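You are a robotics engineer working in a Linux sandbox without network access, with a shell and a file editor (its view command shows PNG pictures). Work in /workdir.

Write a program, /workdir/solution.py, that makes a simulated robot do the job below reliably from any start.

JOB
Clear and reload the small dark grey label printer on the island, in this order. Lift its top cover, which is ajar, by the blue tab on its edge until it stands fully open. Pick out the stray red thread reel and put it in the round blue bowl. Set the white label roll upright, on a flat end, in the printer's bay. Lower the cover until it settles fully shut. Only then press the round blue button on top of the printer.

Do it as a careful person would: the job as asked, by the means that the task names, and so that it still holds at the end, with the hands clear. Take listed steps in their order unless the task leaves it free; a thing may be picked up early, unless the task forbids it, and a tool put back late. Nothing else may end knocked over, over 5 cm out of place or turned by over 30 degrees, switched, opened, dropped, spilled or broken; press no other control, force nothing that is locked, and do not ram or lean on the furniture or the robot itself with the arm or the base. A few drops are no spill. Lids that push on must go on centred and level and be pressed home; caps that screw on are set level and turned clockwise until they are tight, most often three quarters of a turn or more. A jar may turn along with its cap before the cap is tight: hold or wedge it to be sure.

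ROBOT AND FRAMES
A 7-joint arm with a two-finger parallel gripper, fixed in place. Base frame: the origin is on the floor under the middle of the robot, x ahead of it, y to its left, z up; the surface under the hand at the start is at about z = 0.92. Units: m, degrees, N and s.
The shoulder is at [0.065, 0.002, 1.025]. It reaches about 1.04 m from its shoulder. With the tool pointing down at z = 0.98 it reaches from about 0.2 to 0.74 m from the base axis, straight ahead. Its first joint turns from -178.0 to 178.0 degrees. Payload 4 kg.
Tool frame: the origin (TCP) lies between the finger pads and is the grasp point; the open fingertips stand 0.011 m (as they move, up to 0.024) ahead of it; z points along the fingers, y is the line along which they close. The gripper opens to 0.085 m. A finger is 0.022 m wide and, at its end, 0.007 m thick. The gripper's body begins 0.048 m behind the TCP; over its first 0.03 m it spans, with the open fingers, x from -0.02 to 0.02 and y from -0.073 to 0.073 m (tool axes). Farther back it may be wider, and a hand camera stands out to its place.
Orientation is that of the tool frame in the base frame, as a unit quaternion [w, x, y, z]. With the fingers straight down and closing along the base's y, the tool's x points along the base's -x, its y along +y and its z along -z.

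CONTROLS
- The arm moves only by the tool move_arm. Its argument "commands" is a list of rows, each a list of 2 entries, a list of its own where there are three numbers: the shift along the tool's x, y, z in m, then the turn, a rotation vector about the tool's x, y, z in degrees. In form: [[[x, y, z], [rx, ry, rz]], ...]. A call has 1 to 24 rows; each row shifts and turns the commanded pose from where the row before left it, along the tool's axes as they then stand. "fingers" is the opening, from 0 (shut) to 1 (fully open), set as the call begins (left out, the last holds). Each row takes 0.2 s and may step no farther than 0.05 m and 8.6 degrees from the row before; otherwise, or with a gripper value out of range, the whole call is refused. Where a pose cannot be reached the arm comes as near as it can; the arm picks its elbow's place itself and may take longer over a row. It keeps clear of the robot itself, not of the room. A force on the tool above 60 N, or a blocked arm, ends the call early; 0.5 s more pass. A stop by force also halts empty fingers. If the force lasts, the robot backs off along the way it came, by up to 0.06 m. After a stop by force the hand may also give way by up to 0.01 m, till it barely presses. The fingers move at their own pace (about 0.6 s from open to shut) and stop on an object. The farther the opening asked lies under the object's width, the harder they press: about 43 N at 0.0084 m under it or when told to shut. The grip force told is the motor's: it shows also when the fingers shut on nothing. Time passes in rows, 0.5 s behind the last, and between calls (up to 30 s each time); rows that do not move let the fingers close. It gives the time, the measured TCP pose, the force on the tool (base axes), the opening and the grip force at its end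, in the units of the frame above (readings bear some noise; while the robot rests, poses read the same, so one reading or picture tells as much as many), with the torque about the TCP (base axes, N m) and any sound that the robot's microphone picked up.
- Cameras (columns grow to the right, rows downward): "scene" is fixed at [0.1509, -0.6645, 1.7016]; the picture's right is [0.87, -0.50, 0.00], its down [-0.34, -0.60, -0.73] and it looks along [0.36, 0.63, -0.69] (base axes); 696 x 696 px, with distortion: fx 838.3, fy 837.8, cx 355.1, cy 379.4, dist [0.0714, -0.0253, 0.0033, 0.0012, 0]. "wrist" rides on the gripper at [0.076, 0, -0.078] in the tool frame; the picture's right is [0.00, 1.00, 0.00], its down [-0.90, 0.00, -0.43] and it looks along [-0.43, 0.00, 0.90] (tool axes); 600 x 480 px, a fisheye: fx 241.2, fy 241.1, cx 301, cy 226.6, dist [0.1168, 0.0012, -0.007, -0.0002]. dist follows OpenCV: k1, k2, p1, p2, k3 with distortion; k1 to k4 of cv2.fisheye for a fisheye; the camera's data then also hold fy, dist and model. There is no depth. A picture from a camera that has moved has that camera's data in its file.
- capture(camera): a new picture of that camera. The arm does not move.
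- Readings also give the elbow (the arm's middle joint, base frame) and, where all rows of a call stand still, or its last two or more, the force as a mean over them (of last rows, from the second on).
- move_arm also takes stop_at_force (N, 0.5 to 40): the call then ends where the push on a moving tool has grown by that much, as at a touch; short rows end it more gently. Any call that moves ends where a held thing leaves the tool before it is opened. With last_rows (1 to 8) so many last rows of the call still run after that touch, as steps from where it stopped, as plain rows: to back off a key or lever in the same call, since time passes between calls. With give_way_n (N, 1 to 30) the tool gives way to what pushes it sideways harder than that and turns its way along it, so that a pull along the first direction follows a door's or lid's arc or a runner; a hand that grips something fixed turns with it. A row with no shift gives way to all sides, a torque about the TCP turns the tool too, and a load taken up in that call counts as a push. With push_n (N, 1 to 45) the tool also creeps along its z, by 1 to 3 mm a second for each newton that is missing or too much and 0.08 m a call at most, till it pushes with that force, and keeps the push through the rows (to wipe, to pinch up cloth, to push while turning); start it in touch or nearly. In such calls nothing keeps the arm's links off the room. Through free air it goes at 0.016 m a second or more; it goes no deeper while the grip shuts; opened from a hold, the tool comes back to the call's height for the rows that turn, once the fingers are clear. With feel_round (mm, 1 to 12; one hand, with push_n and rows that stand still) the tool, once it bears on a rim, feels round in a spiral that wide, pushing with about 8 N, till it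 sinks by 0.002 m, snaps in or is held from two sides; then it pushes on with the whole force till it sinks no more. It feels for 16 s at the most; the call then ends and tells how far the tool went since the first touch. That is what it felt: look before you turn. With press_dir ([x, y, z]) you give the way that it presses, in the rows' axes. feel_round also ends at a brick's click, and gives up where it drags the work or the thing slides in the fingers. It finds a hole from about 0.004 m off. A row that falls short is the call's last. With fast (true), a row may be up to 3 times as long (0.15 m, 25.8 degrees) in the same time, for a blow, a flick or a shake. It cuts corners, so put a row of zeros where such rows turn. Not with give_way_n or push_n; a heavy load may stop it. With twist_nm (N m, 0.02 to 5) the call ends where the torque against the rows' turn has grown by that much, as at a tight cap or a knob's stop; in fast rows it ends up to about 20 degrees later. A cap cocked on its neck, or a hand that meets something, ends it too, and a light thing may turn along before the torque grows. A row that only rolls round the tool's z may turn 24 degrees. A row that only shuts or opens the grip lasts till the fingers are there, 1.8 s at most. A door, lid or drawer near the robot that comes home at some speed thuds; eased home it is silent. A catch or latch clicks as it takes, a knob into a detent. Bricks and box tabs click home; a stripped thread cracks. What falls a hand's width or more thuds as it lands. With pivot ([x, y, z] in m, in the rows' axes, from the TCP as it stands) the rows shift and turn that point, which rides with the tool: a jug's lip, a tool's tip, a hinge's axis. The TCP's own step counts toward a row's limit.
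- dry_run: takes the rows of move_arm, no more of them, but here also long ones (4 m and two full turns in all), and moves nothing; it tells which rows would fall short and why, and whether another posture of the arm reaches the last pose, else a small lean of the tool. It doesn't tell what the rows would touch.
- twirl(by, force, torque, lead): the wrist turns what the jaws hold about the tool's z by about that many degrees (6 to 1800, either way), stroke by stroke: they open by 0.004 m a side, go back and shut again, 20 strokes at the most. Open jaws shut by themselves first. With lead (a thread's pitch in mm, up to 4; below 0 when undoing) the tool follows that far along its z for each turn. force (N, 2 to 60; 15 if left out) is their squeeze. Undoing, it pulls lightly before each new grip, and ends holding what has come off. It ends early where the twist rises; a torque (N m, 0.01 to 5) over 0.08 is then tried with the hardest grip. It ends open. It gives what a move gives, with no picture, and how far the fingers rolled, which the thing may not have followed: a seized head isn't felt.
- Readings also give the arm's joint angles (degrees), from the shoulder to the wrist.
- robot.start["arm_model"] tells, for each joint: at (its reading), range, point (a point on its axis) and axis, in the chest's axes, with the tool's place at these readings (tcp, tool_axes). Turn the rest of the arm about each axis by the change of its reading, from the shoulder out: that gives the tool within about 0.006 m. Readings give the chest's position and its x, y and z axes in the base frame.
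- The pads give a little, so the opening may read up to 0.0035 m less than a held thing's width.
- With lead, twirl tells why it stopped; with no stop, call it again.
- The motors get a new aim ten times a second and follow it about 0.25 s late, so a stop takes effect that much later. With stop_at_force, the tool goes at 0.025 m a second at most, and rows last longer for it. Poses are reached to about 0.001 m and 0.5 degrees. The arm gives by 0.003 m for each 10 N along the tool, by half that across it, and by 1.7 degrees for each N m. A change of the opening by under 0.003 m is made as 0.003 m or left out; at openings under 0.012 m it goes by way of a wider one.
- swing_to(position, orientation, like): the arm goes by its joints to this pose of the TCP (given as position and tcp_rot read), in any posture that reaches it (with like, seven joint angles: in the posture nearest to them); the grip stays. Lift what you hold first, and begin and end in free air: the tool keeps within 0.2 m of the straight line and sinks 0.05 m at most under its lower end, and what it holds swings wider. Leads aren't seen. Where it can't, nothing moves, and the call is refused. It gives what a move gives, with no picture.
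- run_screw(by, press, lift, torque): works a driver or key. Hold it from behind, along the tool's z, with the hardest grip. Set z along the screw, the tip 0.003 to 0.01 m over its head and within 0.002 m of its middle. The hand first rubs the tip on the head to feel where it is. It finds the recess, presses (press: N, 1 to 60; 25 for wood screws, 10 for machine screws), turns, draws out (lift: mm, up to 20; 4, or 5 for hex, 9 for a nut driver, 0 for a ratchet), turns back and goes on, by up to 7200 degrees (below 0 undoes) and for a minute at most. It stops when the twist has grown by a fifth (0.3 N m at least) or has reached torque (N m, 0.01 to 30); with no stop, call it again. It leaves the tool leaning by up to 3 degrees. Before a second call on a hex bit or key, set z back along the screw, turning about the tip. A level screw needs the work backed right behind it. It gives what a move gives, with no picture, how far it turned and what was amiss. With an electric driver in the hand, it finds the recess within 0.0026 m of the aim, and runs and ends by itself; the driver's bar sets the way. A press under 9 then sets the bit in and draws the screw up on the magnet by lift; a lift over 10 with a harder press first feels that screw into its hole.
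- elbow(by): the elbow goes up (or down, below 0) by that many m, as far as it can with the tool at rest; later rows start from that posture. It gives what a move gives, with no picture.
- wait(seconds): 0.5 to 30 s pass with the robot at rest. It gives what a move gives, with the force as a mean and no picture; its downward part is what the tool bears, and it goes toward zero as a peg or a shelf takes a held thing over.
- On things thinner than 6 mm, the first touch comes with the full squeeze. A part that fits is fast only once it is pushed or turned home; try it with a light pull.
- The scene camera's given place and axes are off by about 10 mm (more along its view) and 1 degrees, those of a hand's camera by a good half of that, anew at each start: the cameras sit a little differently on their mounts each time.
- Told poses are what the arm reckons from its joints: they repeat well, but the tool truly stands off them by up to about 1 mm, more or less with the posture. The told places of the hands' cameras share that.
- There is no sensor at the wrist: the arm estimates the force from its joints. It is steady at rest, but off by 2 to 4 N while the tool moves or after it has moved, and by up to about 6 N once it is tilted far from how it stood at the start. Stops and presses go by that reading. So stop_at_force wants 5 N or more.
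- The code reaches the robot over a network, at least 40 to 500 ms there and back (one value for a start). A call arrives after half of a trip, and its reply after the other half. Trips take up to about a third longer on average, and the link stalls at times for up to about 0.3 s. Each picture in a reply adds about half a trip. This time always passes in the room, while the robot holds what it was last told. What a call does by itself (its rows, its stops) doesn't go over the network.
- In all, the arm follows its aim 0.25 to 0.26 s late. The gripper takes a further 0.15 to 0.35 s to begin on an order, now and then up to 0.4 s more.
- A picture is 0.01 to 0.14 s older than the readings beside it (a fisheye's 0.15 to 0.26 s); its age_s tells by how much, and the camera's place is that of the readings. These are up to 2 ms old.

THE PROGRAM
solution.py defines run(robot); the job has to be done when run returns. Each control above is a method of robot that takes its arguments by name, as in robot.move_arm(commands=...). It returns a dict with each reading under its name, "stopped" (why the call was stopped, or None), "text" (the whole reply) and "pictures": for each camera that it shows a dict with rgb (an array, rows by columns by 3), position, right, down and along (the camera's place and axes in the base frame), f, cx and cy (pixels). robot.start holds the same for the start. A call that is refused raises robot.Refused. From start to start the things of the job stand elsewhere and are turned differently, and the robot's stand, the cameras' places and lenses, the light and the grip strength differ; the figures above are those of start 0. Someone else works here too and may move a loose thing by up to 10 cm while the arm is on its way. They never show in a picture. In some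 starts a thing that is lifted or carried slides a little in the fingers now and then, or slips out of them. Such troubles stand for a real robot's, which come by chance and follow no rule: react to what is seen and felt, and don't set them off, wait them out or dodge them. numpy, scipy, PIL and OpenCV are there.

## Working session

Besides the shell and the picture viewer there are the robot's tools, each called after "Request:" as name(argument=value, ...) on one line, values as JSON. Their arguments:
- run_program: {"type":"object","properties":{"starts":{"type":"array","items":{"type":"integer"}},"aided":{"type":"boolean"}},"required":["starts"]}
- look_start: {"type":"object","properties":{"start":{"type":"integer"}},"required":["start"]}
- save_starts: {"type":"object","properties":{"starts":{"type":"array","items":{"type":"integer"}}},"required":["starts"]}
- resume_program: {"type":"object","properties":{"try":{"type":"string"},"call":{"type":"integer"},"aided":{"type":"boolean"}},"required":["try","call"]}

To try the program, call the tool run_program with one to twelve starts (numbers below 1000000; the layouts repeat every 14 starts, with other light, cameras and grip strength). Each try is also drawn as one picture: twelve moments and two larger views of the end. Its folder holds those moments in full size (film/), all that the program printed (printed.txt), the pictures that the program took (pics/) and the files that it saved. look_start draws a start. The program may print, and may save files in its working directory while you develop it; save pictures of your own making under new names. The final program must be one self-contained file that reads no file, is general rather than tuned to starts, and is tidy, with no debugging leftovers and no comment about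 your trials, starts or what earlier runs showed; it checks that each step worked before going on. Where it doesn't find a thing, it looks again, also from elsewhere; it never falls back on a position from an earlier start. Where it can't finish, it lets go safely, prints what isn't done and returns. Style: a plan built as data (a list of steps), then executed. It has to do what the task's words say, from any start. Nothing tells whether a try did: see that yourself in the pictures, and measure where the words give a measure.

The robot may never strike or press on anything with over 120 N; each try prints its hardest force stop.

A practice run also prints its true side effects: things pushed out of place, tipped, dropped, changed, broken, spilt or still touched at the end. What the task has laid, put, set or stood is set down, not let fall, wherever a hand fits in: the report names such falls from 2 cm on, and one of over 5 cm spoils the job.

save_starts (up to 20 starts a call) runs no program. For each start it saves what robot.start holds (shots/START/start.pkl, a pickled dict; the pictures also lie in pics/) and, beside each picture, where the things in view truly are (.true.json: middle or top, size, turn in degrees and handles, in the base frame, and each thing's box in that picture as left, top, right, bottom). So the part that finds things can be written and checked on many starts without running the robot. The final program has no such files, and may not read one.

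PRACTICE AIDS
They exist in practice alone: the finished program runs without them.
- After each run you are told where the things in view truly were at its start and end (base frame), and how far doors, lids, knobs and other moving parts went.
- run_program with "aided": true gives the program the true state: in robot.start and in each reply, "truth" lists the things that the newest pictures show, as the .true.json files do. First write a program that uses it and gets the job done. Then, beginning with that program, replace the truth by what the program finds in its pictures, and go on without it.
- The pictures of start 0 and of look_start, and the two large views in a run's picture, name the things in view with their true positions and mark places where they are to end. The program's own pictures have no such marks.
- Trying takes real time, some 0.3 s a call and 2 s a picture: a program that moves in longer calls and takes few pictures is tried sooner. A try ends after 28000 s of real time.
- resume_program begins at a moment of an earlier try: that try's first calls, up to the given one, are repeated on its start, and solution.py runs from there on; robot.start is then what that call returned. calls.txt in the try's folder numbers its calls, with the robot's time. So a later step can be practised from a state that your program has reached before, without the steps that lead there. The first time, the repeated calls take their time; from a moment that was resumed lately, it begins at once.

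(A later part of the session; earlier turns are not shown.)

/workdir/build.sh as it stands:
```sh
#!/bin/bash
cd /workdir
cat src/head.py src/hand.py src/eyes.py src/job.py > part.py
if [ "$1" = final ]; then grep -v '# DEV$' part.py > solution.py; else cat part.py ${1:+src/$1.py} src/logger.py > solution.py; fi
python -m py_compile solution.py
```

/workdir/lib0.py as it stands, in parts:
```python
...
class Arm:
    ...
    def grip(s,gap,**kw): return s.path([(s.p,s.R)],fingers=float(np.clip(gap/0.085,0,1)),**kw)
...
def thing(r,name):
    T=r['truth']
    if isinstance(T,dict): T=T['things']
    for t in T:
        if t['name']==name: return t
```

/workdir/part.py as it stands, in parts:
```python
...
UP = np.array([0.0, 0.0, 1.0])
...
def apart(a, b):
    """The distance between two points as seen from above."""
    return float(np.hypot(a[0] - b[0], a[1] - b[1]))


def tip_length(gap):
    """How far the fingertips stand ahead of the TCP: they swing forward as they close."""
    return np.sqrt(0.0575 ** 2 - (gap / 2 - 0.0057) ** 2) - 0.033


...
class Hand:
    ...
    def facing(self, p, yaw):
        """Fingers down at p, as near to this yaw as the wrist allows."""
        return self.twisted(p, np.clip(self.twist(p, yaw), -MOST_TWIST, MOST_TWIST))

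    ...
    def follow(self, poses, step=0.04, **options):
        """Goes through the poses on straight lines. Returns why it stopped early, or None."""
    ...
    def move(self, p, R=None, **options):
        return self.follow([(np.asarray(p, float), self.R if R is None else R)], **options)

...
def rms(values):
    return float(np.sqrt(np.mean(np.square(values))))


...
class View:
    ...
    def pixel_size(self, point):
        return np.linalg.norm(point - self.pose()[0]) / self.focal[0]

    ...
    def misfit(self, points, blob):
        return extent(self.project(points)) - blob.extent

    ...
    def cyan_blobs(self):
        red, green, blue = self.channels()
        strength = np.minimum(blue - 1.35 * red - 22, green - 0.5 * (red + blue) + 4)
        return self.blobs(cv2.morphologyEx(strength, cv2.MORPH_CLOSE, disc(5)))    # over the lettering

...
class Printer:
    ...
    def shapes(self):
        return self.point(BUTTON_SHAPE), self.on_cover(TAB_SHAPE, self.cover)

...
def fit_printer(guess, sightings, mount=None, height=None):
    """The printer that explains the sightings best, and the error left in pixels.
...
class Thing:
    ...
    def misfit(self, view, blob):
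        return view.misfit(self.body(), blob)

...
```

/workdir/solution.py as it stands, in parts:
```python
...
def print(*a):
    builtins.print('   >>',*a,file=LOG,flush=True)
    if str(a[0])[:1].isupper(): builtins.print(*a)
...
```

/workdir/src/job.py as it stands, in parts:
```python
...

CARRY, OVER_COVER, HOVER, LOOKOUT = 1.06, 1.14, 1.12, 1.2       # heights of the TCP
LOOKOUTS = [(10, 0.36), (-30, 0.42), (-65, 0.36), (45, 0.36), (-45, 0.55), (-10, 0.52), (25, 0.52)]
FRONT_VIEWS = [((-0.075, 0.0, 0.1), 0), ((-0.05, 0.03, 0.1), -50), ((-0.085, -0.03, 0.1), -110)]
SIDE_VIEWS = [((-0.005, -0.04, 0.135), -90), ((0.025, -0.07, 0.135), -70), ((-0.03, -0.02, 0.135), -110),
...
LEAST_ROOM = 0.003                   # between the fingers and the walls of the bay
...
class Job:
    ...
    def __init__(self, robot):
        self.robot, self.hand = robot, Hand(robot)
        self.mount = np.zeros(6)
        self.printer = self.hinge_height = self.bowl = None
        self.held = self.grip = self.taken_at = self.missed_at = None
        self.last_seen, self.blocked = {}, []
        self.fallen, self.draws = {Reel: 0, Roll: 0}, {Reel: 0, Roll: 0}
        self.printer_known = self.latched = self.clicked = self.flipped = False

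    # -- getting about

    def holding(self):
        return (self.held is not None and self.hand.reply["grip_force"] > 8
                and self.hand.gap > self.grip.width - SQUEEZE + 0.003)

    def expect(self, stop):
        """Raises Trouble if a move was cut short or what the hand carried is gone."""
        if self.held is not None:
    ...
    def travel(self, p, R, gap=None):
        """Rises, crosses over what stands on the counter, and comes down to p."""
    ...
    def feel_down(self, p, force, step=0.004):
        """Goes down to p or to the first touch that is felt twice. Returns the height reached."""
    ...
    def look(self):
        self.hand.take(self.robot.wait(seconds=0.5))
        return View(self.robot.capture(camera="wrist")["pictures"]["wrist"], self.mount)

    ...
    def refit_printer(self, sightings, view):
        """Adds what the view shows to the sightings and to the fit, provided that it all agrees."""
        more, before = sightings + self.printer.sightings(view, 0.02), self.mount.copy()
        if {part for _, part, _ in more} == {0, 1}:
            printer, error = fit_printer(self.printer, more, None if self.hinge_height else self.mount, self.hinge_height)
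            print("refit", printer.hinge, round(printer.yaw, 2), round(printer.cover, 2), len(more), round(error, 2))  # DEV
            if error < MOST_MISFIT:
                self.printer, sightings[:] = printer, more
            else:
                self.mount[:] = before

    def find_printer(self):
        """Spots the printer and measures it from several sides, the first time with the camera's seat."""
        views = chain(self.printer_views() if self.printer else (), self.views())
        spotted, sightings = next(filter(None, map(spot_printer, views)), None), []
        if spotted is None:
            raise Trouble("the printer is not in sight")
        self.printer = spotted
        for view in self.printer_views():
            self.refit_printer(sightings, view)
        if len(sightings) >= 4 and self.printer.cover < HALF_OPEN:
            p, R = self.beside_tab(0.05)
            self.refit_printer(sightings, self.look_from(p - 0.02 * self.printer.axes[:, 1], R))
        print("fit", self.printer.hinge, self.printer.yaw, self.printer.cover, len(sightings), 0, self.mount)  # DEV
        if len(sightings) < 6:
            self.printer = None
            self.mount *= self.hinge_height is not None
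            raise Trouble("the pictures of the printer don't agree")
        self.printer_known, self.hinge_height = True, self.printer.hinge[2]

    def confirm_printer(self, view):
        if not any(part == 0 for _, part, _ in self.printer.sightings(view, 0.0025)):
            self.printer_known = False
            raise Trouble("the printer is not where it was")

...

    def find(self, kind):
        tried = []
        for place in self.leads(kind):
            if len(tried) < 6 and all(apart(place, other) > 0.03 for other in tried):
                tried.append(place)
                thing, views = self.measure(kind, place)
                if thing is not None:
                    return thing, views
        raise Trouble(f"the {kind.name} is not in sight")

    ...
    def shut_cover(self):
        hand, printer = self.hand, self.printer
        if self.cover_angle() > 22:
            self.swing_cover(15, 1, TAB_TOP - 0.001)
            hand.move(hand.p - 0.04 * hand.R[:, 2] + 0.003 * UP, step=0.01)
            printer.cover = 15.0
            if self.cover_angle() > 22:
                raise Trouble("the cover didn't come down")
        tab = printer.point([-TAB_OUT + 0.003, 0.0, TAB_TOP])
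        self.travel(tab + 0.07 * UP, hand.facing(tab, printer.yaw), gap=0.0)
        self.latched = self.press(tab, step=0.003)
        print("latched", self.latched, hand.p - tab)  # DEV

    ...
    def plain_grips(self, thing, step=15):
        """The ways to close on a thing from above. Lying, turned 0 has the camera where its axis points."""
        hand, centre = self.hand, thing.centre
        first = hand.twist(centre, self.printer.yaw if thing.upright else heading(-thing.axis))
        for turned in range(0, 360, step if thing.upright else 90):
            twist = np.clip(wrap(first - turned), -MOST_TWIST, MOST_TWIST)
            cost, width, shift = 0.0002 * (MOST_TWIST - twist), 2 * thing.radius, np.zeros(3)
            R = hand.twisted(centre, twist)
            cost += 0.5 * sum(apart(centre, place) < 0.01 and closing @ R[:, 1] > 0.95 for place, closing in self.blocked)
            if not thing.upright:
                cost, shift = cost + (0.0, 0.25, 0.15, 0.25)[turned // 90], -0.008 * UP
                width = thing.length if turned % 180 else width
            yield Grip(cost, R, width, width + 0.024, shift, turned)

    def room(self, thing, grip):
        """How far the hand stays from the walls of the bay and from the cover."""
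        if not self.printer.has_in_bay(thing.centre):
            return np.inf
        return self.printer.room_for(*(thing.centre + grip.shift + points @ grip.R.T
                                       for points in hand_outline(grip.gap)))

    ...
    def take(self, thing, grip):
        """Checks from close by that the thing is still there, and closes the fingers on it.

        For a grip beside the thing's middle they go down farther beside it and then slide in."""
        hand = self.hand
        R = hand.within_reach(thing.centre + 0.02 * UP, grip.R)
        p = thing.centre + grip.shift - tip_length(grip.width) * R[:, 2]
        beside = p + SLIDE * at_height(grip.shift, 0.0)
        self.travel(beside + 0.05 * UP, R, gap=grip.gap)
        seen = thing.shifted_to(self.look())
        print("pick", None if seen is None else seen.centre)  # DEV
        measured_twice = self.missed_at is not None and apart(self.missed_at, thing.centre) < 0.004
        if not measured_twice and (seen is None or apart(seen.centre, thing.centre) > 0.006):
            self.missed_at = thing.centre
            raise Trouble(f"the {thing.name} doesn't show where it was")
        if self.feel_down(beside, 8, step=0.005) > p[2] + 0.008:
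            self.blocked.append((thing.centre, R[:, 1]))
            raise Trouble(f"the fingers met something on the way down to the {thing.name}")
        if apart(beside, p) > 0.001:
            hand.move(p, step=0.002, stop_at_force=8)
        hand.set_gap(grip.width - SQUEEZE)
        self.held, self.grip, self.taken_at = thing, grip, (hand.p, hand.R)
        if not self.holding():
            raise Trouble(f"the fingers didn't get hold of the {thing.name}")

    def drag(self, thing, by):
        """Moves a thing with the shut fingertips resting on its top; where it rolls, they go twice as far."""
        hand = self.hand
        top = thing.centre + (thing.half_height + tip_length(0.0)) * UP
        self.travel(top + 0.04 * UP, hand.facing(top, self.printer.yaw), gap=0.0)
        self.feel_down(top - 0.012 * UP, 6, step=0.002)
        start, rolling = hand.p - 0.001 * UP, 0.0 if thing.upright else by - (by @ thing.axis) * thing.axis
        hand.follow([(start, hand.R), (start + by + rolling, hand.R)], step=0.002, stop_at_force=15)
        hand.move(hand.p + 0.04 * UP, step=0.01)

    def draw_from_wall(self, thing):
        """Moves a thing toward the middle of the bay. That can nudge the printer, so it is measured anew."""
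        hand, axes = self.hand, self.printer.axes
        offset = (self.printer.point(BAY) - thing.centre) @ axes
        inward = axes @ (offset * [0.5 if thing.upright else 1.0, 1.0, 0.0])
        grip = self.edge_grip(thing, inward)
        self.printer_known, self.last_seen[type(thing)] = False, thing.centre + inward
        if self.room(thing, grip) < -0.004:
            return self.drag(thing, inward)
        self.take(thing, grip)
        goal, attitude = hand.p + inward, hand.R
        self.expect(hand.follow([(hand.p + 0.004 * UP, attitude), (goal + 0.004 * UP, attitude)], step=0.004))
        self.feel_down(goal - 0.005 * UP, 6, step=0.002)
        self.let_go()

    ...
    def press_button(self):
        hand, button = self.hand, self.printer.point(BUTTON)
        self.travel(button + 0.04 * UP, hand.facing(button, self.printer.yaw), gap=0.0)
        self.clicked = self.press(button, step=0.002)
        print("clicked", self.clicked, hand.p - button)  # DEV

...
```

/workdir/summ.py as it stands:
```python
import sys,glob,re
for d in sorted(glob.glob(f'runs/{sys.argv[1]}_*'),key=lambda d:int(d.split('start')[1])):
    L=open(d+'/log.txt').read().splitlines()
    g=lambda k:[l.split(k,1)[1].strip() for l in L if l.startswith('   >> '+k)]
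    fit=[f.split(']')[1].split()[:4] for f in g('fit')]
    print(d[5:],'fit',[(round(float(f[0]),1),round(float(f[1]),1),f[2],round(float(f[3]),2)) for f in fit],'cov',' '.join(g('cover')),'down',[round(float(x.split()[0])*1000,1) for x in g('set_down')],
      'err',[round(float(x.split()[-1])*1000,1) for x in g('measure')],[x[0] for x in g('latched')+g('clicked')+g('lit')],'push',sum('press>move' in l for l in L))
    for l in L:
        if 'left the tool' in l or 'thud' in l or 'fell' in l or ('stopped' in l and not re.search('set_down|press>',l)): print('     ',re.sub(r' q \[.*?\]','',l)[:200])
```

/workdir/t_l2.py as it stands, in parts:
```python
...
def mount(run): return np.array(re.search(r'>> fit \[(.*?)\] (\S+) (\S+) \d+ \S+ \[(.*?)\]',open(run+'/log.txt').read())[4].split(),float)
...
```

View /workdir/my/s.png

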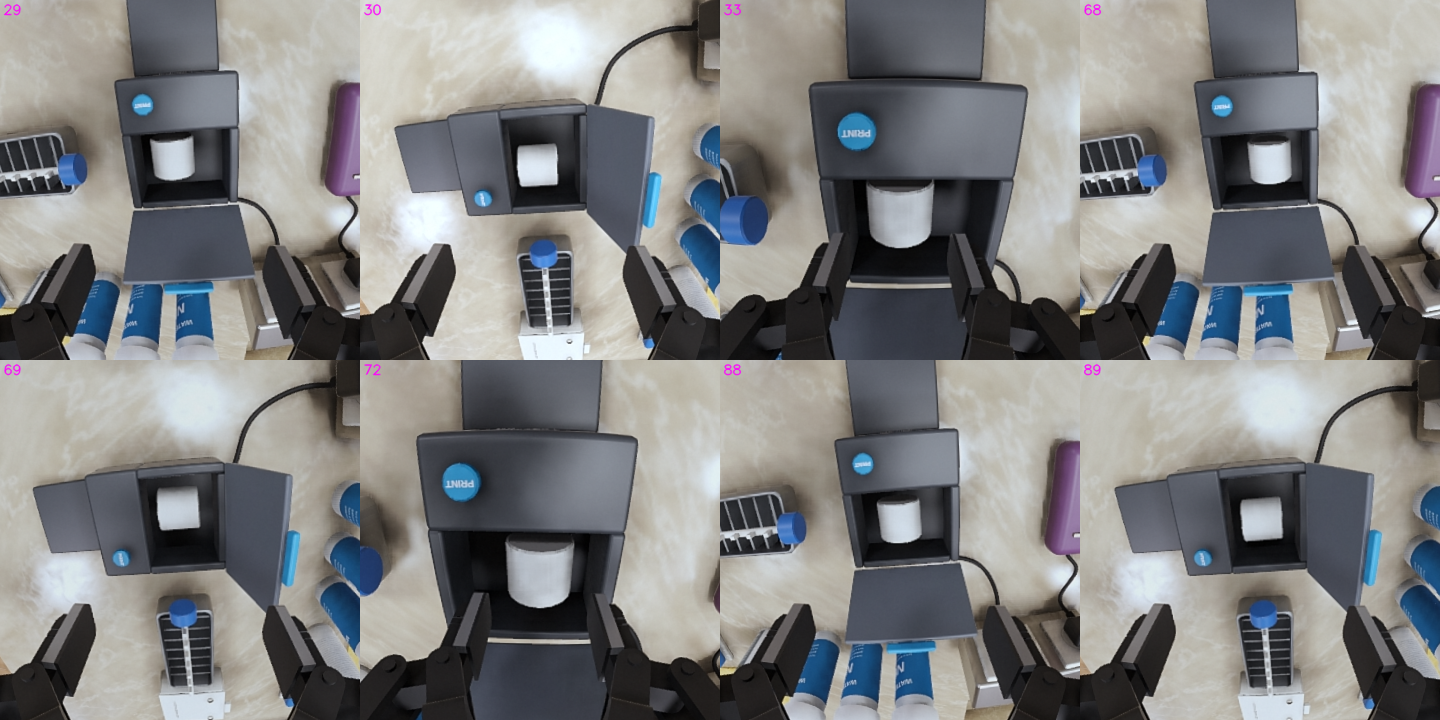

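```bash
cd /workdir && python - <<'E'
s=open('src/job.py').read()
def rep(a,b):
    global s
    assert s.count(a)==1,(s.count(a),a)
    s=s.replace(a,b)
a=s.index('    def drag(self, thing, by):'); b=s.index('    def draw_from_wall(self, thing):')
s=s[:a]+'''    def drag(self, thing, by):
        """Moves a thing with the shut fingertips resting on its top; where it rolls, they go twice as far."""
        hand = self.hand
        rolling = np.zeros(3) if thing.upright else by - (by @ thing.axis) * thing.axis
        on_top = thing.half_height * UP - rolling / 2
        R = max((grip._replace(gap=0.0, shift=on_top) for grip in self.plain_grips(thing) if grip.turned % 180),
                key=lambda grip: self.room(thing, grip) - 0.01 * grip.cost).R
        p = thing.centre + on_top + tip_length(0.0) * UP
        self.travel(p + 0.04 * UP, R, gap=0.0)
        self.feel_down(p - 0.012 * UP, 6, step=0.002)
        start = hand.p - 0.001 * UP
        hand.follow([(start, hand.R), (start + by + rolling, hand.R)], step=0.002, stop_at_force=15)
        hand.move(hand.p + 0.04 * UP, step=0.005)

'''+s[b:]
rep("if self.room(thing, grip) < -0.004:","if self.room(thing, grip) < (-0.004 if thing.upright else LEAST_ROOM):")
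rep('''        if not measured_twice and (seen is None or apart(seen.centre, thing.centre) > 0.006):
''','''        moved = seen is None or apart(seen.centre, thing.centre) > (0.006 if thing.upright else 0.009)
        if moved and not measured_twice:
''')
open('src/job.py','w').write(s)
E
./build.sh
```

```text
(no output)
```

Request:
resume_program(try="020_start112", call=160)

```text
start 112: the program ran to its end; ended at 923 s after 411 calls; force stops 0; side effects: red thread reel was dropped, not set down; red thread reel was let fall 7 cm into its place; picture: runs/022_start112/film.png
truly, at the start (base frame, m): printer lid middle [0.562, 0.09, 1.001], turned to 25.0 degrees (shut 0.0, open 110.0); red thread reel middle [0.557, 0.09, 0.952], turned 0.0 degrees; dessert coupe middle [0.55, -0.37, 0.948], turned 0.0 degrees; label roll middle [0.212, -0.228, 0.94], turned -171.0 degrees; printer roll bay top [0.557, 0.09, 0.932], turned -90.0 degrees; print button middle [0.494, 0.06, 0.984], slid to -0.0 (shut 0.0, open 0.003); ejector knob middle [0.55, -0.056, 0.978], turned to 0.0 degrees (shut 0.0, open 360.0); label printer middle [0.49, 0.09, 0.95], turned -90.0 degrees; ice maker module middle [0.55, -0.17, 0.945], turned 90.0 degrees; right module screw middle [0.58, -0.222, 0.977], turned to -0.0 degrees (shut 0.0, open 1080.0); module cover middle [0.554, -0.255, 0.972], turned to -0.0 degrees (shut 0.0, open 120.0); label printer cord middle [0.661, 0.185, 0.928]; battery charger middle [0.55, 0.32, 0.94], turned -90.0 degrees; steel polish cap middle [0.77, -0.15, 1.142], turned -90.0 degrees; left module screw middle [0.58, -0.288, 0.977], turned to -0.0 degrees (shut 0.0, open 1080.0); new water filter middle [0.77,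 0.02, 1.005], turned 0.0 degrees
truly, at the end (base frame, m): printer lid middle [0.558, 0.09, 0.983], turned to -0.0 degrees (shut 0.0, open 110.0); red thread reel middle [0.541, -0.361, 0.947], turned 47.0 degrees; dessert coupe middle [0.55, -0.366, 0.948], turned -8.0 degrees; print button middle [0.494, 0.06, 0.984], slid to -0.0 (shut 0.0, open 0.003); label printer middle [0.49, 0.09, 0.95], turned -90.0 degrees; ejector knob middle [0.55, -0.056, 0.978], turned to 0.0 degrees (shut 0.0, open 360.0); label printer cord middle [0.661, 0.185, 0.928]; label printer plug middle [0.728, 0.22, 0.99], turned -90.0 degrees; new water filter middle [0.77, 0.09, 1.005], turned 0.0 degrees; new water filter middle [0.77, 0.02, 1.005], turned 0.0 degrees; battery charger middle [0.55, 0.32, 0.94], turned -90.0 degrees; new water filter middle [0.77, -0.05, 1.005], turned 0.0 degrees; battery charger plug middle [0.728, 0.325, 0.99], turned -90.0 degrees; ice maker module middle [0.55, -0.17, 0.945], turned 90.0 degrees; steel polish cap middle [0.77, -0.15, 1.142], turned -90.0 degrees; battery charger cord middle [0.677, 0.329, 0.93]
truly, parts that move: printer lid turns from 0 (shut) to 110 (open) degrees: 25 at the start, -0 to 109.6 on the way, -0 at the end; print button slides from 0 (shut) to 3 (open) mm: -0 at the start, -0 to 2 on the way, -0 at the end; ejector knob turns from 0 (shut) to 360 (open) degrees: 0 at the start, 0 to 0 on the way, 0 at the end; right module screw turns from 0 (shut) to 1080 (open) degrees: -0 at the start, -0 to -0 on the way, -0 at the end; module cover turns from 0 (shut) to 120 (open) degrees: -0 at the start, -0 to -0 on the way, -0 at the end; left module screw turns from 0 (shut) to 1080 (open) degrees: -0 at the start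, -0 to -0 on the way, -0 at the end
Trying to stand the roll in the bay: the roll had to be drawn away from the bay's wall first.
Trying to stand the roll in the bay: the roll had to be drawn away from the bay's wall first.
Trying to stand the roll in the bay: the roll had to be drawn away from the bay's wall first.
Trying to stand the roll in the bay: the roll had to be drawn away from the bay's wall first.
Trying to stand the roll in the bay: the roll doesn't show where it was.
Trying to stand the roll in the bay: the roll doesn't show where it was.
```

```bash
cd /workdir && grep ">>\|drag" runs/022_start112/log.txt | sed -n '/measure roll/,$p' | grep -v "costs\|refit\|cover\|>> bowl\|core end\|>> fit\|drag>travel" | sed 's/ q \[.*//; s/roll_to_bay>//; s/ gap.*//' | cut -c1-110 | sed -n '1,40p'
```

```text
   >> measure roll [0.5488 0.0749 0.9616] [ 0.9999 -0.0115  0.    ] 2 0.0007061909731763007
   >> grip 1.599 270 [ 0.  0. -1.] 0.048 [ 0.     0.    -0.006] -0.007943197810227393
   >> edge grip 180 [ 0.  0. -1.] [ 0.     0.    -0.006] -0.009048599900152991
#96 oll_to_bay>turn_over>pick>draw_from_wall>drag>feel_down>move 24 s=6.00 t 406.7 [0.5482, 0.0677, 0.9999] F 
#97 turn_over>pick>draw_from_wall>drag 16 s=15.00 t 410.6 [0.5563, 0.0968, 0.999] F [3.8, 1.0, -3.3]
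#98 turn_over>pick>draw_from_wall>drag>move 8 t 412.9 [0.5559, 0.0966, 1.0394] F [1.4, 2.4, -3.2]
   >> Trying to stand the roll in the bay: the roll had to be drawn away from the bay's wall first.
   >> measure roll [0.5491 0.0709 0.9631] [-0.9998  0.021   0.    ] 2 0.0006096764542478785
   >> grip 1.637 270 [ 0.  0. -1.] 0.048 [ 0.     0.    -0.006] -0.00832295580321133
   >> edge grip 270 [ 0.1045 -0.0005 -0.9945] [ 0.0002  0.008  -0.006 ] -0.009436378048496515
#141 oll_to_bay>turn_over>pick>draw_from_wall>drag>feel_down>move 24 s=6.00 t 474.1 [0.5492, 0.0627, 0.999] F 
#142 turn_over>pick>draw_from_wall>drag 20 s=15.00 t 478.8 [0.5556, 0.1012, 1.0001] F [1.1, 1.2, 3.3]
#143 turn_over>pick>draw_from_wall>drag>move 9 t 482.1 [0.5557, 0.101, 1.0372] F [1.1, 1.7, -4.4]
   >> Trying to stand the roll in the bay: the roll had to be drawn away from the bay's wall first.
   >> measure roll [0.5563 0.0964 0.962 ] [0.9999 0.0141 0.    ] 2 0.0008006940204343478
   >> grip 0.897 180 [ 0.  0. -1.] 0.052 [ 0.     0.    -0.006] -0.002101569021173512
   >> edge grip 0 [ 0.309   0.0024 -0.9511] [-0.008  -0.0001 -0.006 ] -0.001421486574377108
#186 oll_to_bay>turn_over>pick>draw_from_wall>drag>feel_down>move 24 s=6.00 t 542.6 [0.5561, 0.0998, 0.9987] F
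#187 turn_over>pick>draw_from_wall>drag 8 s=15.00 t 545.0 [0.5561, 0.0852, 1.0002] F [2.4, 4.4, 3.4]
#188 turn_over>pick>draw_from_wall>drag>move 9 t 547.5 [0.5554, 0.0855, 1.0371] F [1.3, 0.5, -5.2]
   >> Trying to stand the roll in the bay: the roll had to be drawn away from the bay's wall first.
   >> measure roll [0.5548 0.0792 0.963 ] [1.     0.0091 0.    ] 2 0.0009033052127268097
   >> grip 1.213 180 [ 0.  0. -1.] 0.052 [ 0.     0.    -0.006] -0.0052684729576220335
   >> edge grip 180 [ 0.  0. -1.] [ 0.008   0.0001 -0.006 ] -0.004661928881098613
#231 oll_to_bay>turn_over>pick>draw_from_wall>drag>feel_down>move 24 s=6.00 t 608.1 [0.5556, 0.0741, 0.9992] F
#232 turn_over>pick>draw_from_wall>drag 12 s=15.00 t 611.2 [0.5554, 0.0937, 0.9994] F [0.9, -0.3, 0.6]
#233 turn_over>pick>draw_from_wall>drag>move 8 t 614.3 [0.5559, 0.0936, 1.0368] F [0.5, 2.0, -3.2]
   >> Trying to stand the roll in the bay: the roll had to be drawn away from the bay's wall first.
   >> measure roll [0.5558 0.0921 0.9613] [0.9999 0.0167 0.    ] 2 0.0007407608407152843
   >> grip 0.471 180 [ 0.  0. -1.] 0.052 [ 0.     0.    -0.006] 0.002151003904587688
   >> pick [0.5613 0.0913 0.954 ]
   >> set_down 0.00015872689173745957 [1.7, 2.6, -1.1]
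   >> measure roll [ 0.2965 -0.0603  0.9454] [0.2238 0.9746 0.    ] 2 0.0006395552019892203
   >> grip 0.052 0 [ 0.  0. -1.] 0.068 [-0.    -0.    -0.008] inf
   >> pick None
   >> Trying to stand the roll in the bay: the roll doesn't show where it was.
   >> measure roll [ 0.2966 -0.0604  0.9451] [0.2296 0.9733 0.    ] 2 0.0006639053185858406
   >> grip 0.052 0 [ 0.  0. -1.] 0.068 [-0.    -0.    -0.008] inf
   >> pick None
   >> set_down -0.001690640587026837 [5.6, 4.7, -1.0]
```

```bash
cd /workdir && ./build.sh final && awk 'length>120{print FILENAME": "FNR": "length}' solution.py; python -m pyflakes solution.py 2>&1 | head; python - <<'E'
import re,collections
s=open('/workdir/solution.py').read()
names=re.findall(r'^\s*def (\w+)',s,re.M)+re.findall(r'\b([A-Z][A-Z_]{2,})\b',s)+re.findall(r'self\.(\w+)',s)
print([n for n in set(names) if len(re.findall(r'\b'+n+r'\b',s))<2])
print(len(s.splitlines()))
E
grep -n "print(" solution.py
```

```text
solution.py: 720: 122
solution.py: 879: 122
python3.13: No module named pyflakes
['run', 'CHAIN_APPROX_SIMPLE', 'MORPH_CLOSE', 'MORPH_ELLIPSE', 'RETR_CCOMP']
1185
1144:            print(f"While putting a thing back: {trouble}.")
1160:                print(f"Trying to {step.what}: the check doesn't show it done.")
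1162:                print(f"Trying to {step.what}: {trouble}.")
1183:            print("Not done: " + "; ".join(left.what for left in PLAN[done:]) + ".")
```

```bash
cd /workdir && python - <<'E'
s=open('src/job.py').read()
def rep(a,b):
    global s
    assert s.count(a)==1,(s.count(a),a)
    s=s.replace(a,b)
rep('''            printer, error = fit_printer(self.printer, more, None if self.hinge_height else self.mount, self.hinge_height)
''','''            mount = None if self.hinge_height else self.mount
            printer, error = fit_printer(self.printer, more, mount, self.hinge_height)
''')
rep('''            cost += 0.5 * sum(apart(centre, place) < 0.01 and closing @ R[:, 1] > 0.95 for place, closing in self.blocked)
''','''            cost += sum(0.5 for place, closing in self.blocked
                        if apart(centre, place) < 0.01 and closing @ R[:, 1] > 0.95)
''')
rep('''        self.travel(tab + 0.07 * UP, hand.facing(tab, printer.yaw), gap=0.0)
''','''        self.travel(tab + 0.07 * UP, hand.facing(tab, printer.yaw), gap=0.0)
        self.confirm_printer(self.look())
''')
rep('''        self.travel(button + 0.04 * UP, hand.facing(button, self.printer.yaw), gap=0.0)
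''','''        self.travel(button + 0.045 * UP, hand.facing(button, self.printer.yaw), gap=0.0)
        self.confirm_printer(self.look())
''')
rep('''            self.printer = None
            self.mount *= self.hinge_height is not None
''','''            self.printer = None
            if self.hinge_height is None:
                self.mount[:] = 0.0
''')
rep('''    def confirm_printer(self, view):
''','''    def confirm_printer(self, view):
        """Raises Trouble unless the button shows where it is expected."""
        print("confirm", [round(1000 * min([rms(view.misfit(self.printer.shapes()[0], b)) for b in view.cyan_blobs()] + [99]) * view.pixel_size(self.printer.shapes()[0][0]), 2)])  # DEV
''')
open('src/job.py','w').write(s)
E
./build.sh
```

```text
(no output)
```

Request:
run_program(starts=[120,121,122,123])

```text
start 120: the program ran to its end; ended at 253 s after 177 calls; force stops 0; side effects: none; picture: runs/023_start120/film.png
truly, at the start (base frame, m): printer lid middle [0.612, 0.04, 1.001], turned to 25.0 degrees (shut 0.0, open 110.0); red thread reel middle [0.607, 0.04, 0.952], turned 0.0 degrees; dessert coupe middle [0.6, -0.42, 0.948], turned 0.0 degrees; label roll middle [0.494, -0.305, 0.94], turned -163.0 degrees; print button middle [0.544, 0.01, 0.984], slid to -0.0 (shut 0.0, open 0.003); label printer middle [0.54, 0.04, 0.95], turned -90.0 degrees; ejector knob middle [0.6, -0.106, 0.978], turned to 0.0 degrees (shut 0.0, open 360.0); battery charger middle [0.6, 0.27, 0.94], turned -90.0 degrees; spare battery middle [0.515, 0.4, 0.941], turned 0.0 degrees; label printer cord middle [0.711, 0.135, 0.928]
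truly, at the end (base frame, m): printer lid middle [0.605, 0.037, 0.983], turned to -0.0 degrees (shut 0.0, open 110.0); red thread reel middle [0.599, -0.42, 0.946], turned -53.0 degrees; dessert coupe middle [0.6, -0.42, 0.948], turned 0.0 degrees; print button middle [0.54, 0.008, 0.984], slid to -0.0 (shut 0.0, open 0.003); label printer middle [0.537, 0.038, 0.95], turned -91.0 degrees; ejector knob middle [0.6, -0.106, 0.978], turned to 0.0 degrees (shut 0.0, open 360.0); label printer cord middle [0.71, 0.132, 0.929]; label printer plug middle [0.778, 0.17, 0.99], turned -90.0 degrees; new water filter middle [0.82, 0.04, 1.005], turned 0.0 degrees; new water filter middle [0.82, -0.03, 1.005], turned 0.0 degrees; battery charger middle [0.6, 0.27, 0.94], turned -90.0 degrees; new water filter middle [0.82, -0.1, 1.005], turned 0.0 degrees; ice maker module middle [0.6, -0.22, 0.945], turned 90.0 degrees; battery charger plug middle [0.778, 0.275, 0.99], turned -90.0 degrees; steel polish cap middle [0.82, -0.2, 1.142], turned -90.0 degrees; right module screw middle [0.63, -0.272, 0.977], turned to -0.0 degrees (shut 0.0, open 1080.0)
truly, parts that move: printer lid turns from 0 (shut) to 110 (open) degrees: 25 at the start, -0 to 109.9 on the way, -0 at the end; print button slides from 0 (shut) to 3 (open) mm: -0 at the start, -0 to 2.5 on the way, -0 at the end; ejector knob turns from 0 (shut) to 360 (open) degrees: 0 at the start, 0 to 0 on the way, 0 at the end; right module screw turns from 0 (shut) to 1080 (open) degrees: -0 at the start, -0 to -0 on the way, -0 at the end; module cover turns from 0 (shut) to 120 (open) degrees: -0 at the start, -0 to -0 on the way, -0 at the end; left module screw turns from 0 (shut) to 1080 (open) degrees: -0 at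 the start, -0 to -0 on the way, -0 at the end
Trying to put the reel in the bowl: the reel had to be drawn away from the bay's wall first.

start 121: the program ran to its end; ended at 280 s after 165 calls; force stops 0; side effects: none; picture: runs/023_start121/film.png
truly, at the start (base frame, m): printer lid middle [0.562, 0.14, 1.001], turned to 25.0 degrees (shut 0.0, open 110.0); red thread reel middle [0.557, 0.14, 0.952], turned 0.0 degrees; dessert coupe middle [0.514, -0.342, 0.948], turned -87.0 degrees; label roll middle [0.189, -0.397, 0.94], turned 49.0 degrees; printer roll bay top [0.557, 0.14, 0.932], turned -90.0 degrees; print button middle [0.494, 0.11, 0.984], slid to -0.0 (shut 0.0, open 0.003); label printer middle [0.49, 0.14, 0.95], turned -90.0 degrees; ejector knob middle [0.55, -0.006, 0.978], turned to 0.0 degrees (shut 0.0, open 360.0); battery charger middle [0.55, 0.37, 0.94], turned -90.0 degrees; label printer cord middle [0.661, 0.235, 0.928]; label printer plug middle [0.728, 0.27, 0.99], turned -90.0 degrees
truly, at the end (base frame, m): printer lid middle [0.558, 0.14, 0.983], turned to -0.0 degrees (shut 0.0, open 110.0); red thread reel middle [0.514, -0.342, 0.946], turned -60.0 degrees; dessert coupe middle [0.514, -0.342, 0.948], turned -87.0 degrees; print button middle [0.494, 0.11, 0.984], slid to -0.0 (shut 0.0, open 0.003); label printer middle [0.49, 0.14, 0.95], turned -90.0 degrees; ejector knob middle [0.55, -0.006, 0.978], turned to 0.0 degrees (shut 0.0, open 360.0); label printer cord middle [0.661, 0.235, 0.928]; label printer plug middle [0.728, 0.27, 0.99], turned -90.0 degrees; new water filter middle [0.77, 0.14, 1.005], turned 0.0 degrees; new water filter middle [0.77, 0.07, 1.005], turned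 0.0 degrees; battery charger middle [0.55, 0.37, 0.94], turned -90.0 degrees; new water filter middle [0.77, 0.0, 1.005], turned 0.0 degrees; battery charger plug middle [0.728, 0.375, 0.99], turned -90.0 degrees; steel polish cap middle [0.77, -0.1, 1.142], turned -90.0 degrees; ice maker module middle [0.55, -0.12, 0.945], turned 90.0 degrees; battery charger cord middle [0.677, 0.379, 0.93]
truly, parts that move: printer lid turns from 0 (shut) to 110 (open) degrees: 25 at the start, -0 to 110 on the way, -0 at the end; print button slides from 0 (shut) to 3 (open) mm: -0 at the start, -0 to 2.2 on the way, -0 at the end; ejector knob turns from 0 (shut) to 360 (open) degrees: 0 at the start, 0 to 0 on the way, 0 at the end; right module screw turns from 0 (shut) to 1080 (open) degrees: -0 at the start, -0 to -0 on the way, -0 at the end; module cover turns from 0 (shut) to 120 (open) degrees: -0 at the start, -0 to -0 on the way, -0 at the end; left module screw turns from 0 (shut) to 1080 (open) degrees: -0 at the start, -0 to -0 on the way, -0 at the end; top island storage drawer slides from 0 (shut) to 455 (open) mm: 0 at the start, 0 to 0 on the way, 0 at the end
Trying to stand the roll in the bay: the roll slipped out of the fingers.
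Trying to stand the roll in the bay: the roll slipped out of the fingers.

start 122: the program ran to its end; ended at 226 s after 147 calls; force stops 0; side effects: none; picture: runs/023_start122/film.png
truly, at the start (base frame, m): printer lid middle [0.612, 0.14, 1.001], turned to 25.0 degrees (shut 0.0, open 110.0); red thread reel middle [0.607, 0.14, 0.952], turned 0.0 degrees; dessert coupe middle [0.6, -0.32, 0.948], turned 0.0 degrees; label roll middle [0.256, -0.274, 0.94], turned -179.0 degrees; print button middle [0.544, 0.11, 0.984], slid to -0.0 (shut 0.0, open 0.003); label printer middle [0.54, 0.14, 0.95], turned -90.0 degrees; ejector knob middle [0.6, -0.006, 0.978], turned to 0.0 degrees (shut 0.0, open 360.0); battery charger middle [0.6, 0.37, 0.94], turned -90.0 degrees; ice maker module middle [0.6, -0.12, 0.945], turned 90.0 degrees; right module screw middle [0.63, -0.172, 0.977], turned to -0.0 degrees (shut 0.0, open 1080.0); label printer cord middle [0.711, 0.235, 0.928]
truly, at the end (base frame, m): printer lid middle [0.608, 0.14, 0.983], turned to -0.0 degrees (shut 0.0, open 110.0); red thread reel middle [0.6, -0.32, 0.946], turned -45.0 degrees; dessert coupe middle [0.6, -0.32, 0.948], turned 0.0 degrees; print button middle [0.544, 0.11, 0.984], slid to -0.0 (shut 0.0, open 0.003); label printer middle [0.54, 0.14, 0.95], turned -90.0 degrees; ejector knob middle [0.6, -0.006, 0.978], turned to 0.0 degrees (shut 0.0, open 360.0); label printer cord middle [0.711, 0.235, 0.928]; label printer plug middle [0.778, 0.27, 0.99], turned -90.0 degrees; new water filter middle [0.82, 0.14, 1.005], turned 0.0 degrees; new water filter middle [0.82, 0.07, 1.005], turned 0.0 degrees; battery charger middle [0.6, 0.37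, 0.94], turned -90.0 degrees; new water filter middle [0.82, 0.0, 1.005], turned 0.0 degrees; battery charger plug middle [0.778, 0.375, 0.99], turned -90.0 degrees; steel polish cap middle [0.82, -0.1, 1.142], turned -90.0 degrees; ice maker module middle [0.6, -0.12, 0.945], turned 90.0 degrees; battery charger cord middle [0.727, 0.379, 0.93]
truly, parts that move: printer lid turns from 0 (shut) to 110 (open) degrees: 25 at the start, -0 to 110 on the way, -0 at the end; print button slides from 0 (shut) to 3 (open) mm: -0 at the start, -0 to 2.6 on the way, -0 at the end; ejector knob turns from 0 (shut) to 360 (open) degrees: 0 at the start, 0 to 0 on the way, 0 at the end; right module screw turns from 0 (shut) to 1080 (open) degrees: -0 at the start, -0 to -0 on the way, -0 at the end; module cover turns from 0 (shut) to 120 (open) degrees: -0 at the start, -0 to -0 on the way, -0 at the end; left module screw turns from 0 (shut) to 1080 (open) degrees: -0 at the start, -0 to -0 on the way, -0 at the end
Trying to stand the roll in the bay: the roll doesn't show where it was.

start 123: the program ran to its end; ended at 318 s after 194 calls; force stops 0; side effects: none; picture: runs/023_start123/film.png
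truly, at the start (base frame, m): printer lid middle [0.562, 0.09, 1.001], turned to 25.0 degrees (shut 0.0, open 110.0); red thread reel middle [0.557, 0.09, 0.952], turned 0.0 degrees; dessert coupe middle [0.512, -0.381, 0.948], turned -5.0 degrees; label roll middle [0.433, -0.273, 0.94], turned -142.0 degrees; print button middle [0.494, 0.06, 0.984], slid to -0.0 (shut 0.0, open 0.003); spare battery middle [0.465, 0.45, 0.941], turned 0.0 degrees; battery charger middle [0.55, 0.32, 0.94], turned -90.0 degrees; label printer middle [0.49, 0.09, 0.95], turned -90.0 degrees; battery charger cord middle [0.677, 0.329, 0.93]; battery charger plug middle [0.728, 0.325, 0.99], turned -90.0 degrees; label printer cord middle [0.661, 0.185, 0.928]; label printer plug middle [0.728, 0.22, 0.99], turned -90.0 degrees
truly, at the end (base frame, m): printer lid middle [0.556, 0.09, 0.983], turned to -0.0 degrees (shut 0.0, open 110.0); red thread reel middle [0.512, -0.38, 0.946], turned -54.0 degrees; dessert coupe middle [0.512, -0.381, 0.948], turned -4.0 degrees; print button middle [0.491, 0.06, 0.984], slid to -0.0 (shut 0.0, open 0.003); label printer middle [0.487, 0.09, 0.95], turned -90.0 degrees; ejector knob middle [0.55, -0.056, 0.978], turned to 0.0 degrees (shut 0.0, open 360.0); label printer cord middle [0.66, 0.185, 0.928]; label printer plug middle [0.728, 0.22, 0.99], turned -90.0 degrees; new water filter middle [0.77, 0.09, 1.005], turned 0.0 degrees; new water filter middle [0.77, 0.02, 1.005], turned 0.0 degrees; battery charger middle [0.55, 0.32, 0.94], turned -90.0 degrees; new water filter middle [0.77, -0.05, 1.005], turned 0.0 degrees; battery charger plug middle [0.728, 0.325, 0.99], turned -90.0 degrees; ice maker module middle [0.55, -0.17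, 0.945], turned 90.0 degrees; steel polish cap middle [0.77, -0.15, 1.142], turned -90.0 degrees; battery charger cord middle [0.677, 0.329, 0.93]
truly, parts that move: printer lid turns from 0 (shut) to 110 (open) degrees: 25 at the start, -0 to 110 on the way, -0 at the end; print button slides from 0 (shut) to 3 (open) mm: -0 at the start, -0 to 2.2 on the way, -0 at the end; ejector knob turns from 0 (shut) to 360 (open) degrees: 0 at the start, 0 to 0 on the way, 0 at the end; right module screw turns from 0 (shut) to 1080 (open) degrees: -0 at the start, -0 to -0 on the way, -0 at the end; module cover turns from 0 (shut) to 120 (open) degrees: -0 at the start, -0 to -0 on the way, -0 at the end; left module screw turns from 0 (shut) to 1080 (open) degrees: -0 at the start, -0 to -0 on the way, -0 at the end; top island storage drawer slides from 0 (shut) to 455 (open) mm: 0 at the start, 0 to 0 on the way, 0 at the end
Trying to put the reel in the bowl: the reel had to be drawn away from the bay's wall first.
Trying to stand the roll in the bay: the roll slipped out of the fingers.
```

```bash
cd /workdir && python summ.py 023; for f in runs/023*/log.txt; do grep ">> confirm" $f | tr -d '\n' | sed 's/   >> confirm//g'; echo; done
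```

```text
023_start120 fit [(-0.5, 24.8, '8', 0.0), (-0.8, 109.9, '8', 0.0)] cov 110.0 110.0 15.25 1.0 down [-1.3, -0.6] err [0.7, 0.8, 0.7, 0.9] ['T', 'T', 'T'] push 2
      #50 reel_to_bowl>pick>draw_from_wall>feel_down>move 5 s=6.00 t 73.3 [0.6015, 0.0452, 0.9832] F [-0.5, 0.5, 0.2] gap 0.0293 26.5 stopped in row 5: the force on the tool changed by as much a
023_start121 fit [(-0.4, 25.1, '8', 0.0)] cov 110.0 110.0 15.25 -0.25 down [-0.1, -0.5] err [0.5, 0.7, 0.7, 0.7, 0.7] ['T', 'T', 'T'] push 2
      #81 roll_to_bay>pick>rise>fly 5 t 134.3 [0.1884, -0.3974, 1.0565] F [-1.3, 0.7, -1.3] gap 0.0324 0.1 stopped in row 5: the held thing left the tool; the commande
      #98 roll_to_bay>carry>travel>fly 24 t 164.9 [0.3294, -0.0786, 1.06] F [0.0, -0.3, -0.9] gap 0.0324 0.1 stopped in row 18: the held thing left the tool; the command
023_start122 fit [(0.1, 25.1, '8', 0.0)] cov 110.25 110.25 15.75 1.5 down [-0.3, 0.0] err [0.5, 0.7, 0.8, 0.6] ['T', 'T', 'T'] push 2
023_start123 fit [(0.0, 25.3, '8', 0.0), (0.2, 110.1, '8', 0.0)] cov 110.25 110.0 14.75 0.25 down [1.4, -0.1] err [0.5, 0.3, 0.5, 0.6, 0.6] ['T', 'T', 'T'] push 2
      #50 reel_to_bowl>pick>draw_from_wall>feel_down>move 5 s=6.00 t 81.7 [0.5523, 0.0827, 0.9834] F [0.0, 1.5, 0.4] gap 0.03 33.2 stopped in row 5: the force on the tool changed by as much a
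      #127 roll_to_bay>carry>travel>fly 19 t 203.2 [0.4288, -0.1352, 1.0588] F [-0.2, 1.7, -1.4] gap 0.0324 0.1 heard: thud | stopped in row 8: the held thing left the tool; the commande
 [np.float64(0.57)] [np.float64(0.3)] [np.float64(0.42)] [np.float64(0.21)] [np.float64(0.82)] [np.float64(0.35)] [np.float64(0.4)] [np.float64(0.45)] [np.float64(1.05)]
 [np.float64(0.34)] [np.float64(0.43)] [np.float64(0.33)] [np.float64(0.36)] [np.float64(0.91)] [np.float64(0.53)] [np.float64(0.25)] [np.float64(0.55)] [np.float64(1.23)]
 [np.float64(0.21)] [np.float64(0.41)] [np.float64(0.27)] [np.float64(0.49)] [np.float64(1.0)] [np.float64(0.45)] [np.float64(0.3)] [np.float64(0.47)] [np.float64(0.63)]
 [np.float64(0.38)] [np.float64(0.46)] [np.float64(0.44)] [np.float64(0.31)] [np.float64(0.31)] [np.float64(0.42)] [np.float64(0.48)] [np.float64(0.49)] [np.float64(0.91)]
```

```bash
cd /workdir && grep -h ">> set_down" runs/0*/log.txt | awk '{printf "%.0f\n",$3*1000}' | sort -n | uniq -c | awk '{printf "%s:%s ",$2,$1}'; echo; for f in runs/018*/log.txt runs/023*/log.txt; do echo -n "$(dirname $f | cut -c6-) slips $(grep -c 'left the tool' $f) grip: "; grep "take>set_gap" $f | sed -E 's/.* gap ([0-9.]+) ([0-9.]+) .*/\1\/\2/' | tr '\n' ' '; echo; done; grep -h "left the tool" runs/023_start121/log.txt | head -1 | cut -c100-400
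```

```text
-7:1 -4:2 -3:4 -2:6 -1:26 -0:18 0:19 1:26 2:7 3:6 4:4 5:3 6:2 
018_start100 slips 2 grip: 0.028/30.8 0.0423/27.3 0.0441/30.0 0.0441/29.8 
018_start101 slips 0 grip: 0.0281/22.9 0.0439/22.5 
018_start102 slips 0 grip: 0.028/33.9 0.044/34.0 
018_start103 slips 0 grip: 0.028/36.4 0.044/36.8 
018_start104 slips 1 grip: 0.0276/41.1 0.0432/40.5 0.0428/39.7 
018_start105 slips 1 grip: 0.0279/33.9 0.0428/30.7 0.042/28.4 0.0428/31.6 
018_start106 slips 1 grip: 0.028/37.8 0.0275/36.7 0.044/36.6 
018_start63 slips 0 grip: 0.0281/29.6 0.0429/27.8 
023_start120 slips 0 grip: 0.0293/26.3 0.0279/26.9 0.0439/26.4 
023_start121 slips 2 grip: 0.0276/35.6 0.0432/34.7 0.0424/32.9 0.0428/33.3 
023_start122 slips 0 grip: 0.0279/33.6 0.0424/31.0 
023_start123 slips 1 grip: 0.03/33.5 0.028/33.6 0.0436/33.0 0.0432/32.7 
1 q [-65, 15, 10, 87, -2, 78, 175] stopped in row 5: the held thing left the tool; the commande
```

```bash
cd /workdir && python - <<'E'
s=open('src/job.py').read()
def rep(a,b):
    global s
    assert s.count(a)==1,(s.count(a),a)
    s=s.replace(a,b)
a=s.index('        self.mount = np.zeros(6)\n'); b=s.index('    # -- getting about')
s=s[:a]+'''        self.mount = np.zeros(6)                           # the error in the hand camera's told seat
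        self.printer = self.hinge_height = self.bowl = None
        self.printer_known = False                         # False while it has to be measured anew
        self.held = self.grip = self.taken_at = None
        self.last_seen = {}                                # where to look first for the reel and the roll
        self.missed_at = None                              # where a close look last failed to show a thing
        self.blocked = []                                  # places and closing lines of grips that didn't fit
        self.fallen = {Reel: 0, Roll: 0}                   # retakes left since it slipped
        self.draws = {Reel: 0, Roll: 0}                    # how often it was drawn from the bay's walls
        self.latched = self.clicked = self.flipped = False

'''+s[b:]
rep('''CARRY, OVER_COVER, HOVER, LOOKOUT = 1.06, 1.14, 1.12, 1.2       # heights of the TCP
LOOKOUTS =''','''CARRY, OVER_COVER, HOVER, LOOKOUT = 1.06, 1.14, 1.12, 1.2       # heights of the TCP
# Where to look from: (bearing, distance) from the shoulder, and (place, yaw) in the printer's frame.
LOOKOUTS =''')
rep('''    def find(self, kind):
''','''    def find(self, kind):
        """The reel or roll, measured, and the pictures it was measured in."""
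''')
open('src/job.py','w').write(s)
E
./build.sh final; awk 'length>120{print FNR": "length}' solution.py; grep -n "DEV\|start[0-9]\|pickle\|open(" solution.py | grep -v "cover_is_open"; sed -n '/^# -* the job/,/def clear_height/p' solution.py; cp solution.py my/final_v1.py
```

```text
# ---------------------------------------------------------------- the job

CARRY, OVER_COVER, HOVER, LOOKOUT = 1.06, 1.14, 1.12, 1.2       # heights of the TCP
# Where to look from: (bearing, distance) from the shoulder, and (place, yaw) in the printer's frame.
LOOKOUTS = [(10, 0.36), (-30, 0.42), (-65, 0.36), (45, 0.36), (-45, 0.55), (-10, 0.52), (25, 0.52)]
FRONT_VIEWS = [((-0.075, 0.0, 0.1), 0), ((-0.05, 0.03, 0.1), -50), ((-0.085, -0.03, 0.1), -110)]
SIDE_VIEWS = [((-0.005, -0.04, 0.135), -90), ((0.025, -0.07, 0.135), -70), ((-0.03, -0.02, 0.135), -110),
              ((0.005, -0.08, 0.135), -90)]
CAGE = 0.02                          # the gap in which the tab rides loosely between the fingertips
HALF_OPEN, FULLY_OPEN = 45.0, 110.0
SQUEEZE = 0.012                      # how far under a thing's width the fingers are told to close
LEAST_ROOM = 0.003                   # between the fingers and the walls of the bay
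SLIDE = 1.5                          # how much farther aside the fingers go down for a grip by their edges
RETAKES = 4                          # tries at setting down properly what has fallen into its place
DESCENT = 0.075                      # the last stretch down, gone by feel
PUSHES = (13, 25, 40)                # N; a catch or key is pressed no harder than it takes
TIP_OVER = 62.0                      # degrees; raised this far, a lying roll falls onto its end

Grip = namedtuple("Grip", "cost R width gap shift turned")


class Job:
    """What the robot knows about the things, and the actions and checks that the plan is made of."""

    def __init__(self, robot):
        self.robot, self.hand = robot, Hand(robot)
        self.mount = np.zeros(6)                           # the error in the hand camera's told seat
        self.printer = self.hinge_height = self.bowl = None
        self.printer_known = False                         # False while it has to be measured anew
        self.held = self.grip = self.taken_at = None
        self.last_seen = {}                                # where to look first for the reel and the roll
        self.missed_at = None                              # where a close look last failed to show a thing
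        self.blocked = []                                  # places and closing lines of grips that didn't fit
        self.fallen = {Reel: 0, Roll: 0}                   # retakes left since it slipped
        self.draws = {Reel: 0, Roll: 0}                    # how often it was drawn from the bay's walls
        self.latched = self.clicked = self.flipped = False

    # -- getting about

    def holding(self):
        return (self.held is not None and self.hand.reply["grip_force"] > 8
                and self.hand.gap > self.grip.width - SQUEEZE + 0.003)

    def expect(self, stop):
        """Raises Trouble if a move was cut short or what the hand carried is gone."""
        if self.held is not None:
            self.last_seen[type(self.held)] = self.hand.p
            if not self.holding():
                self.fallen[type(self.held)] = RETAKES
                raise Trouble(f"the {self.held.name} slipped out of the fingers")
        if stop:
            raise Trouble(stop)

    def clear_height(self, a, b):
```

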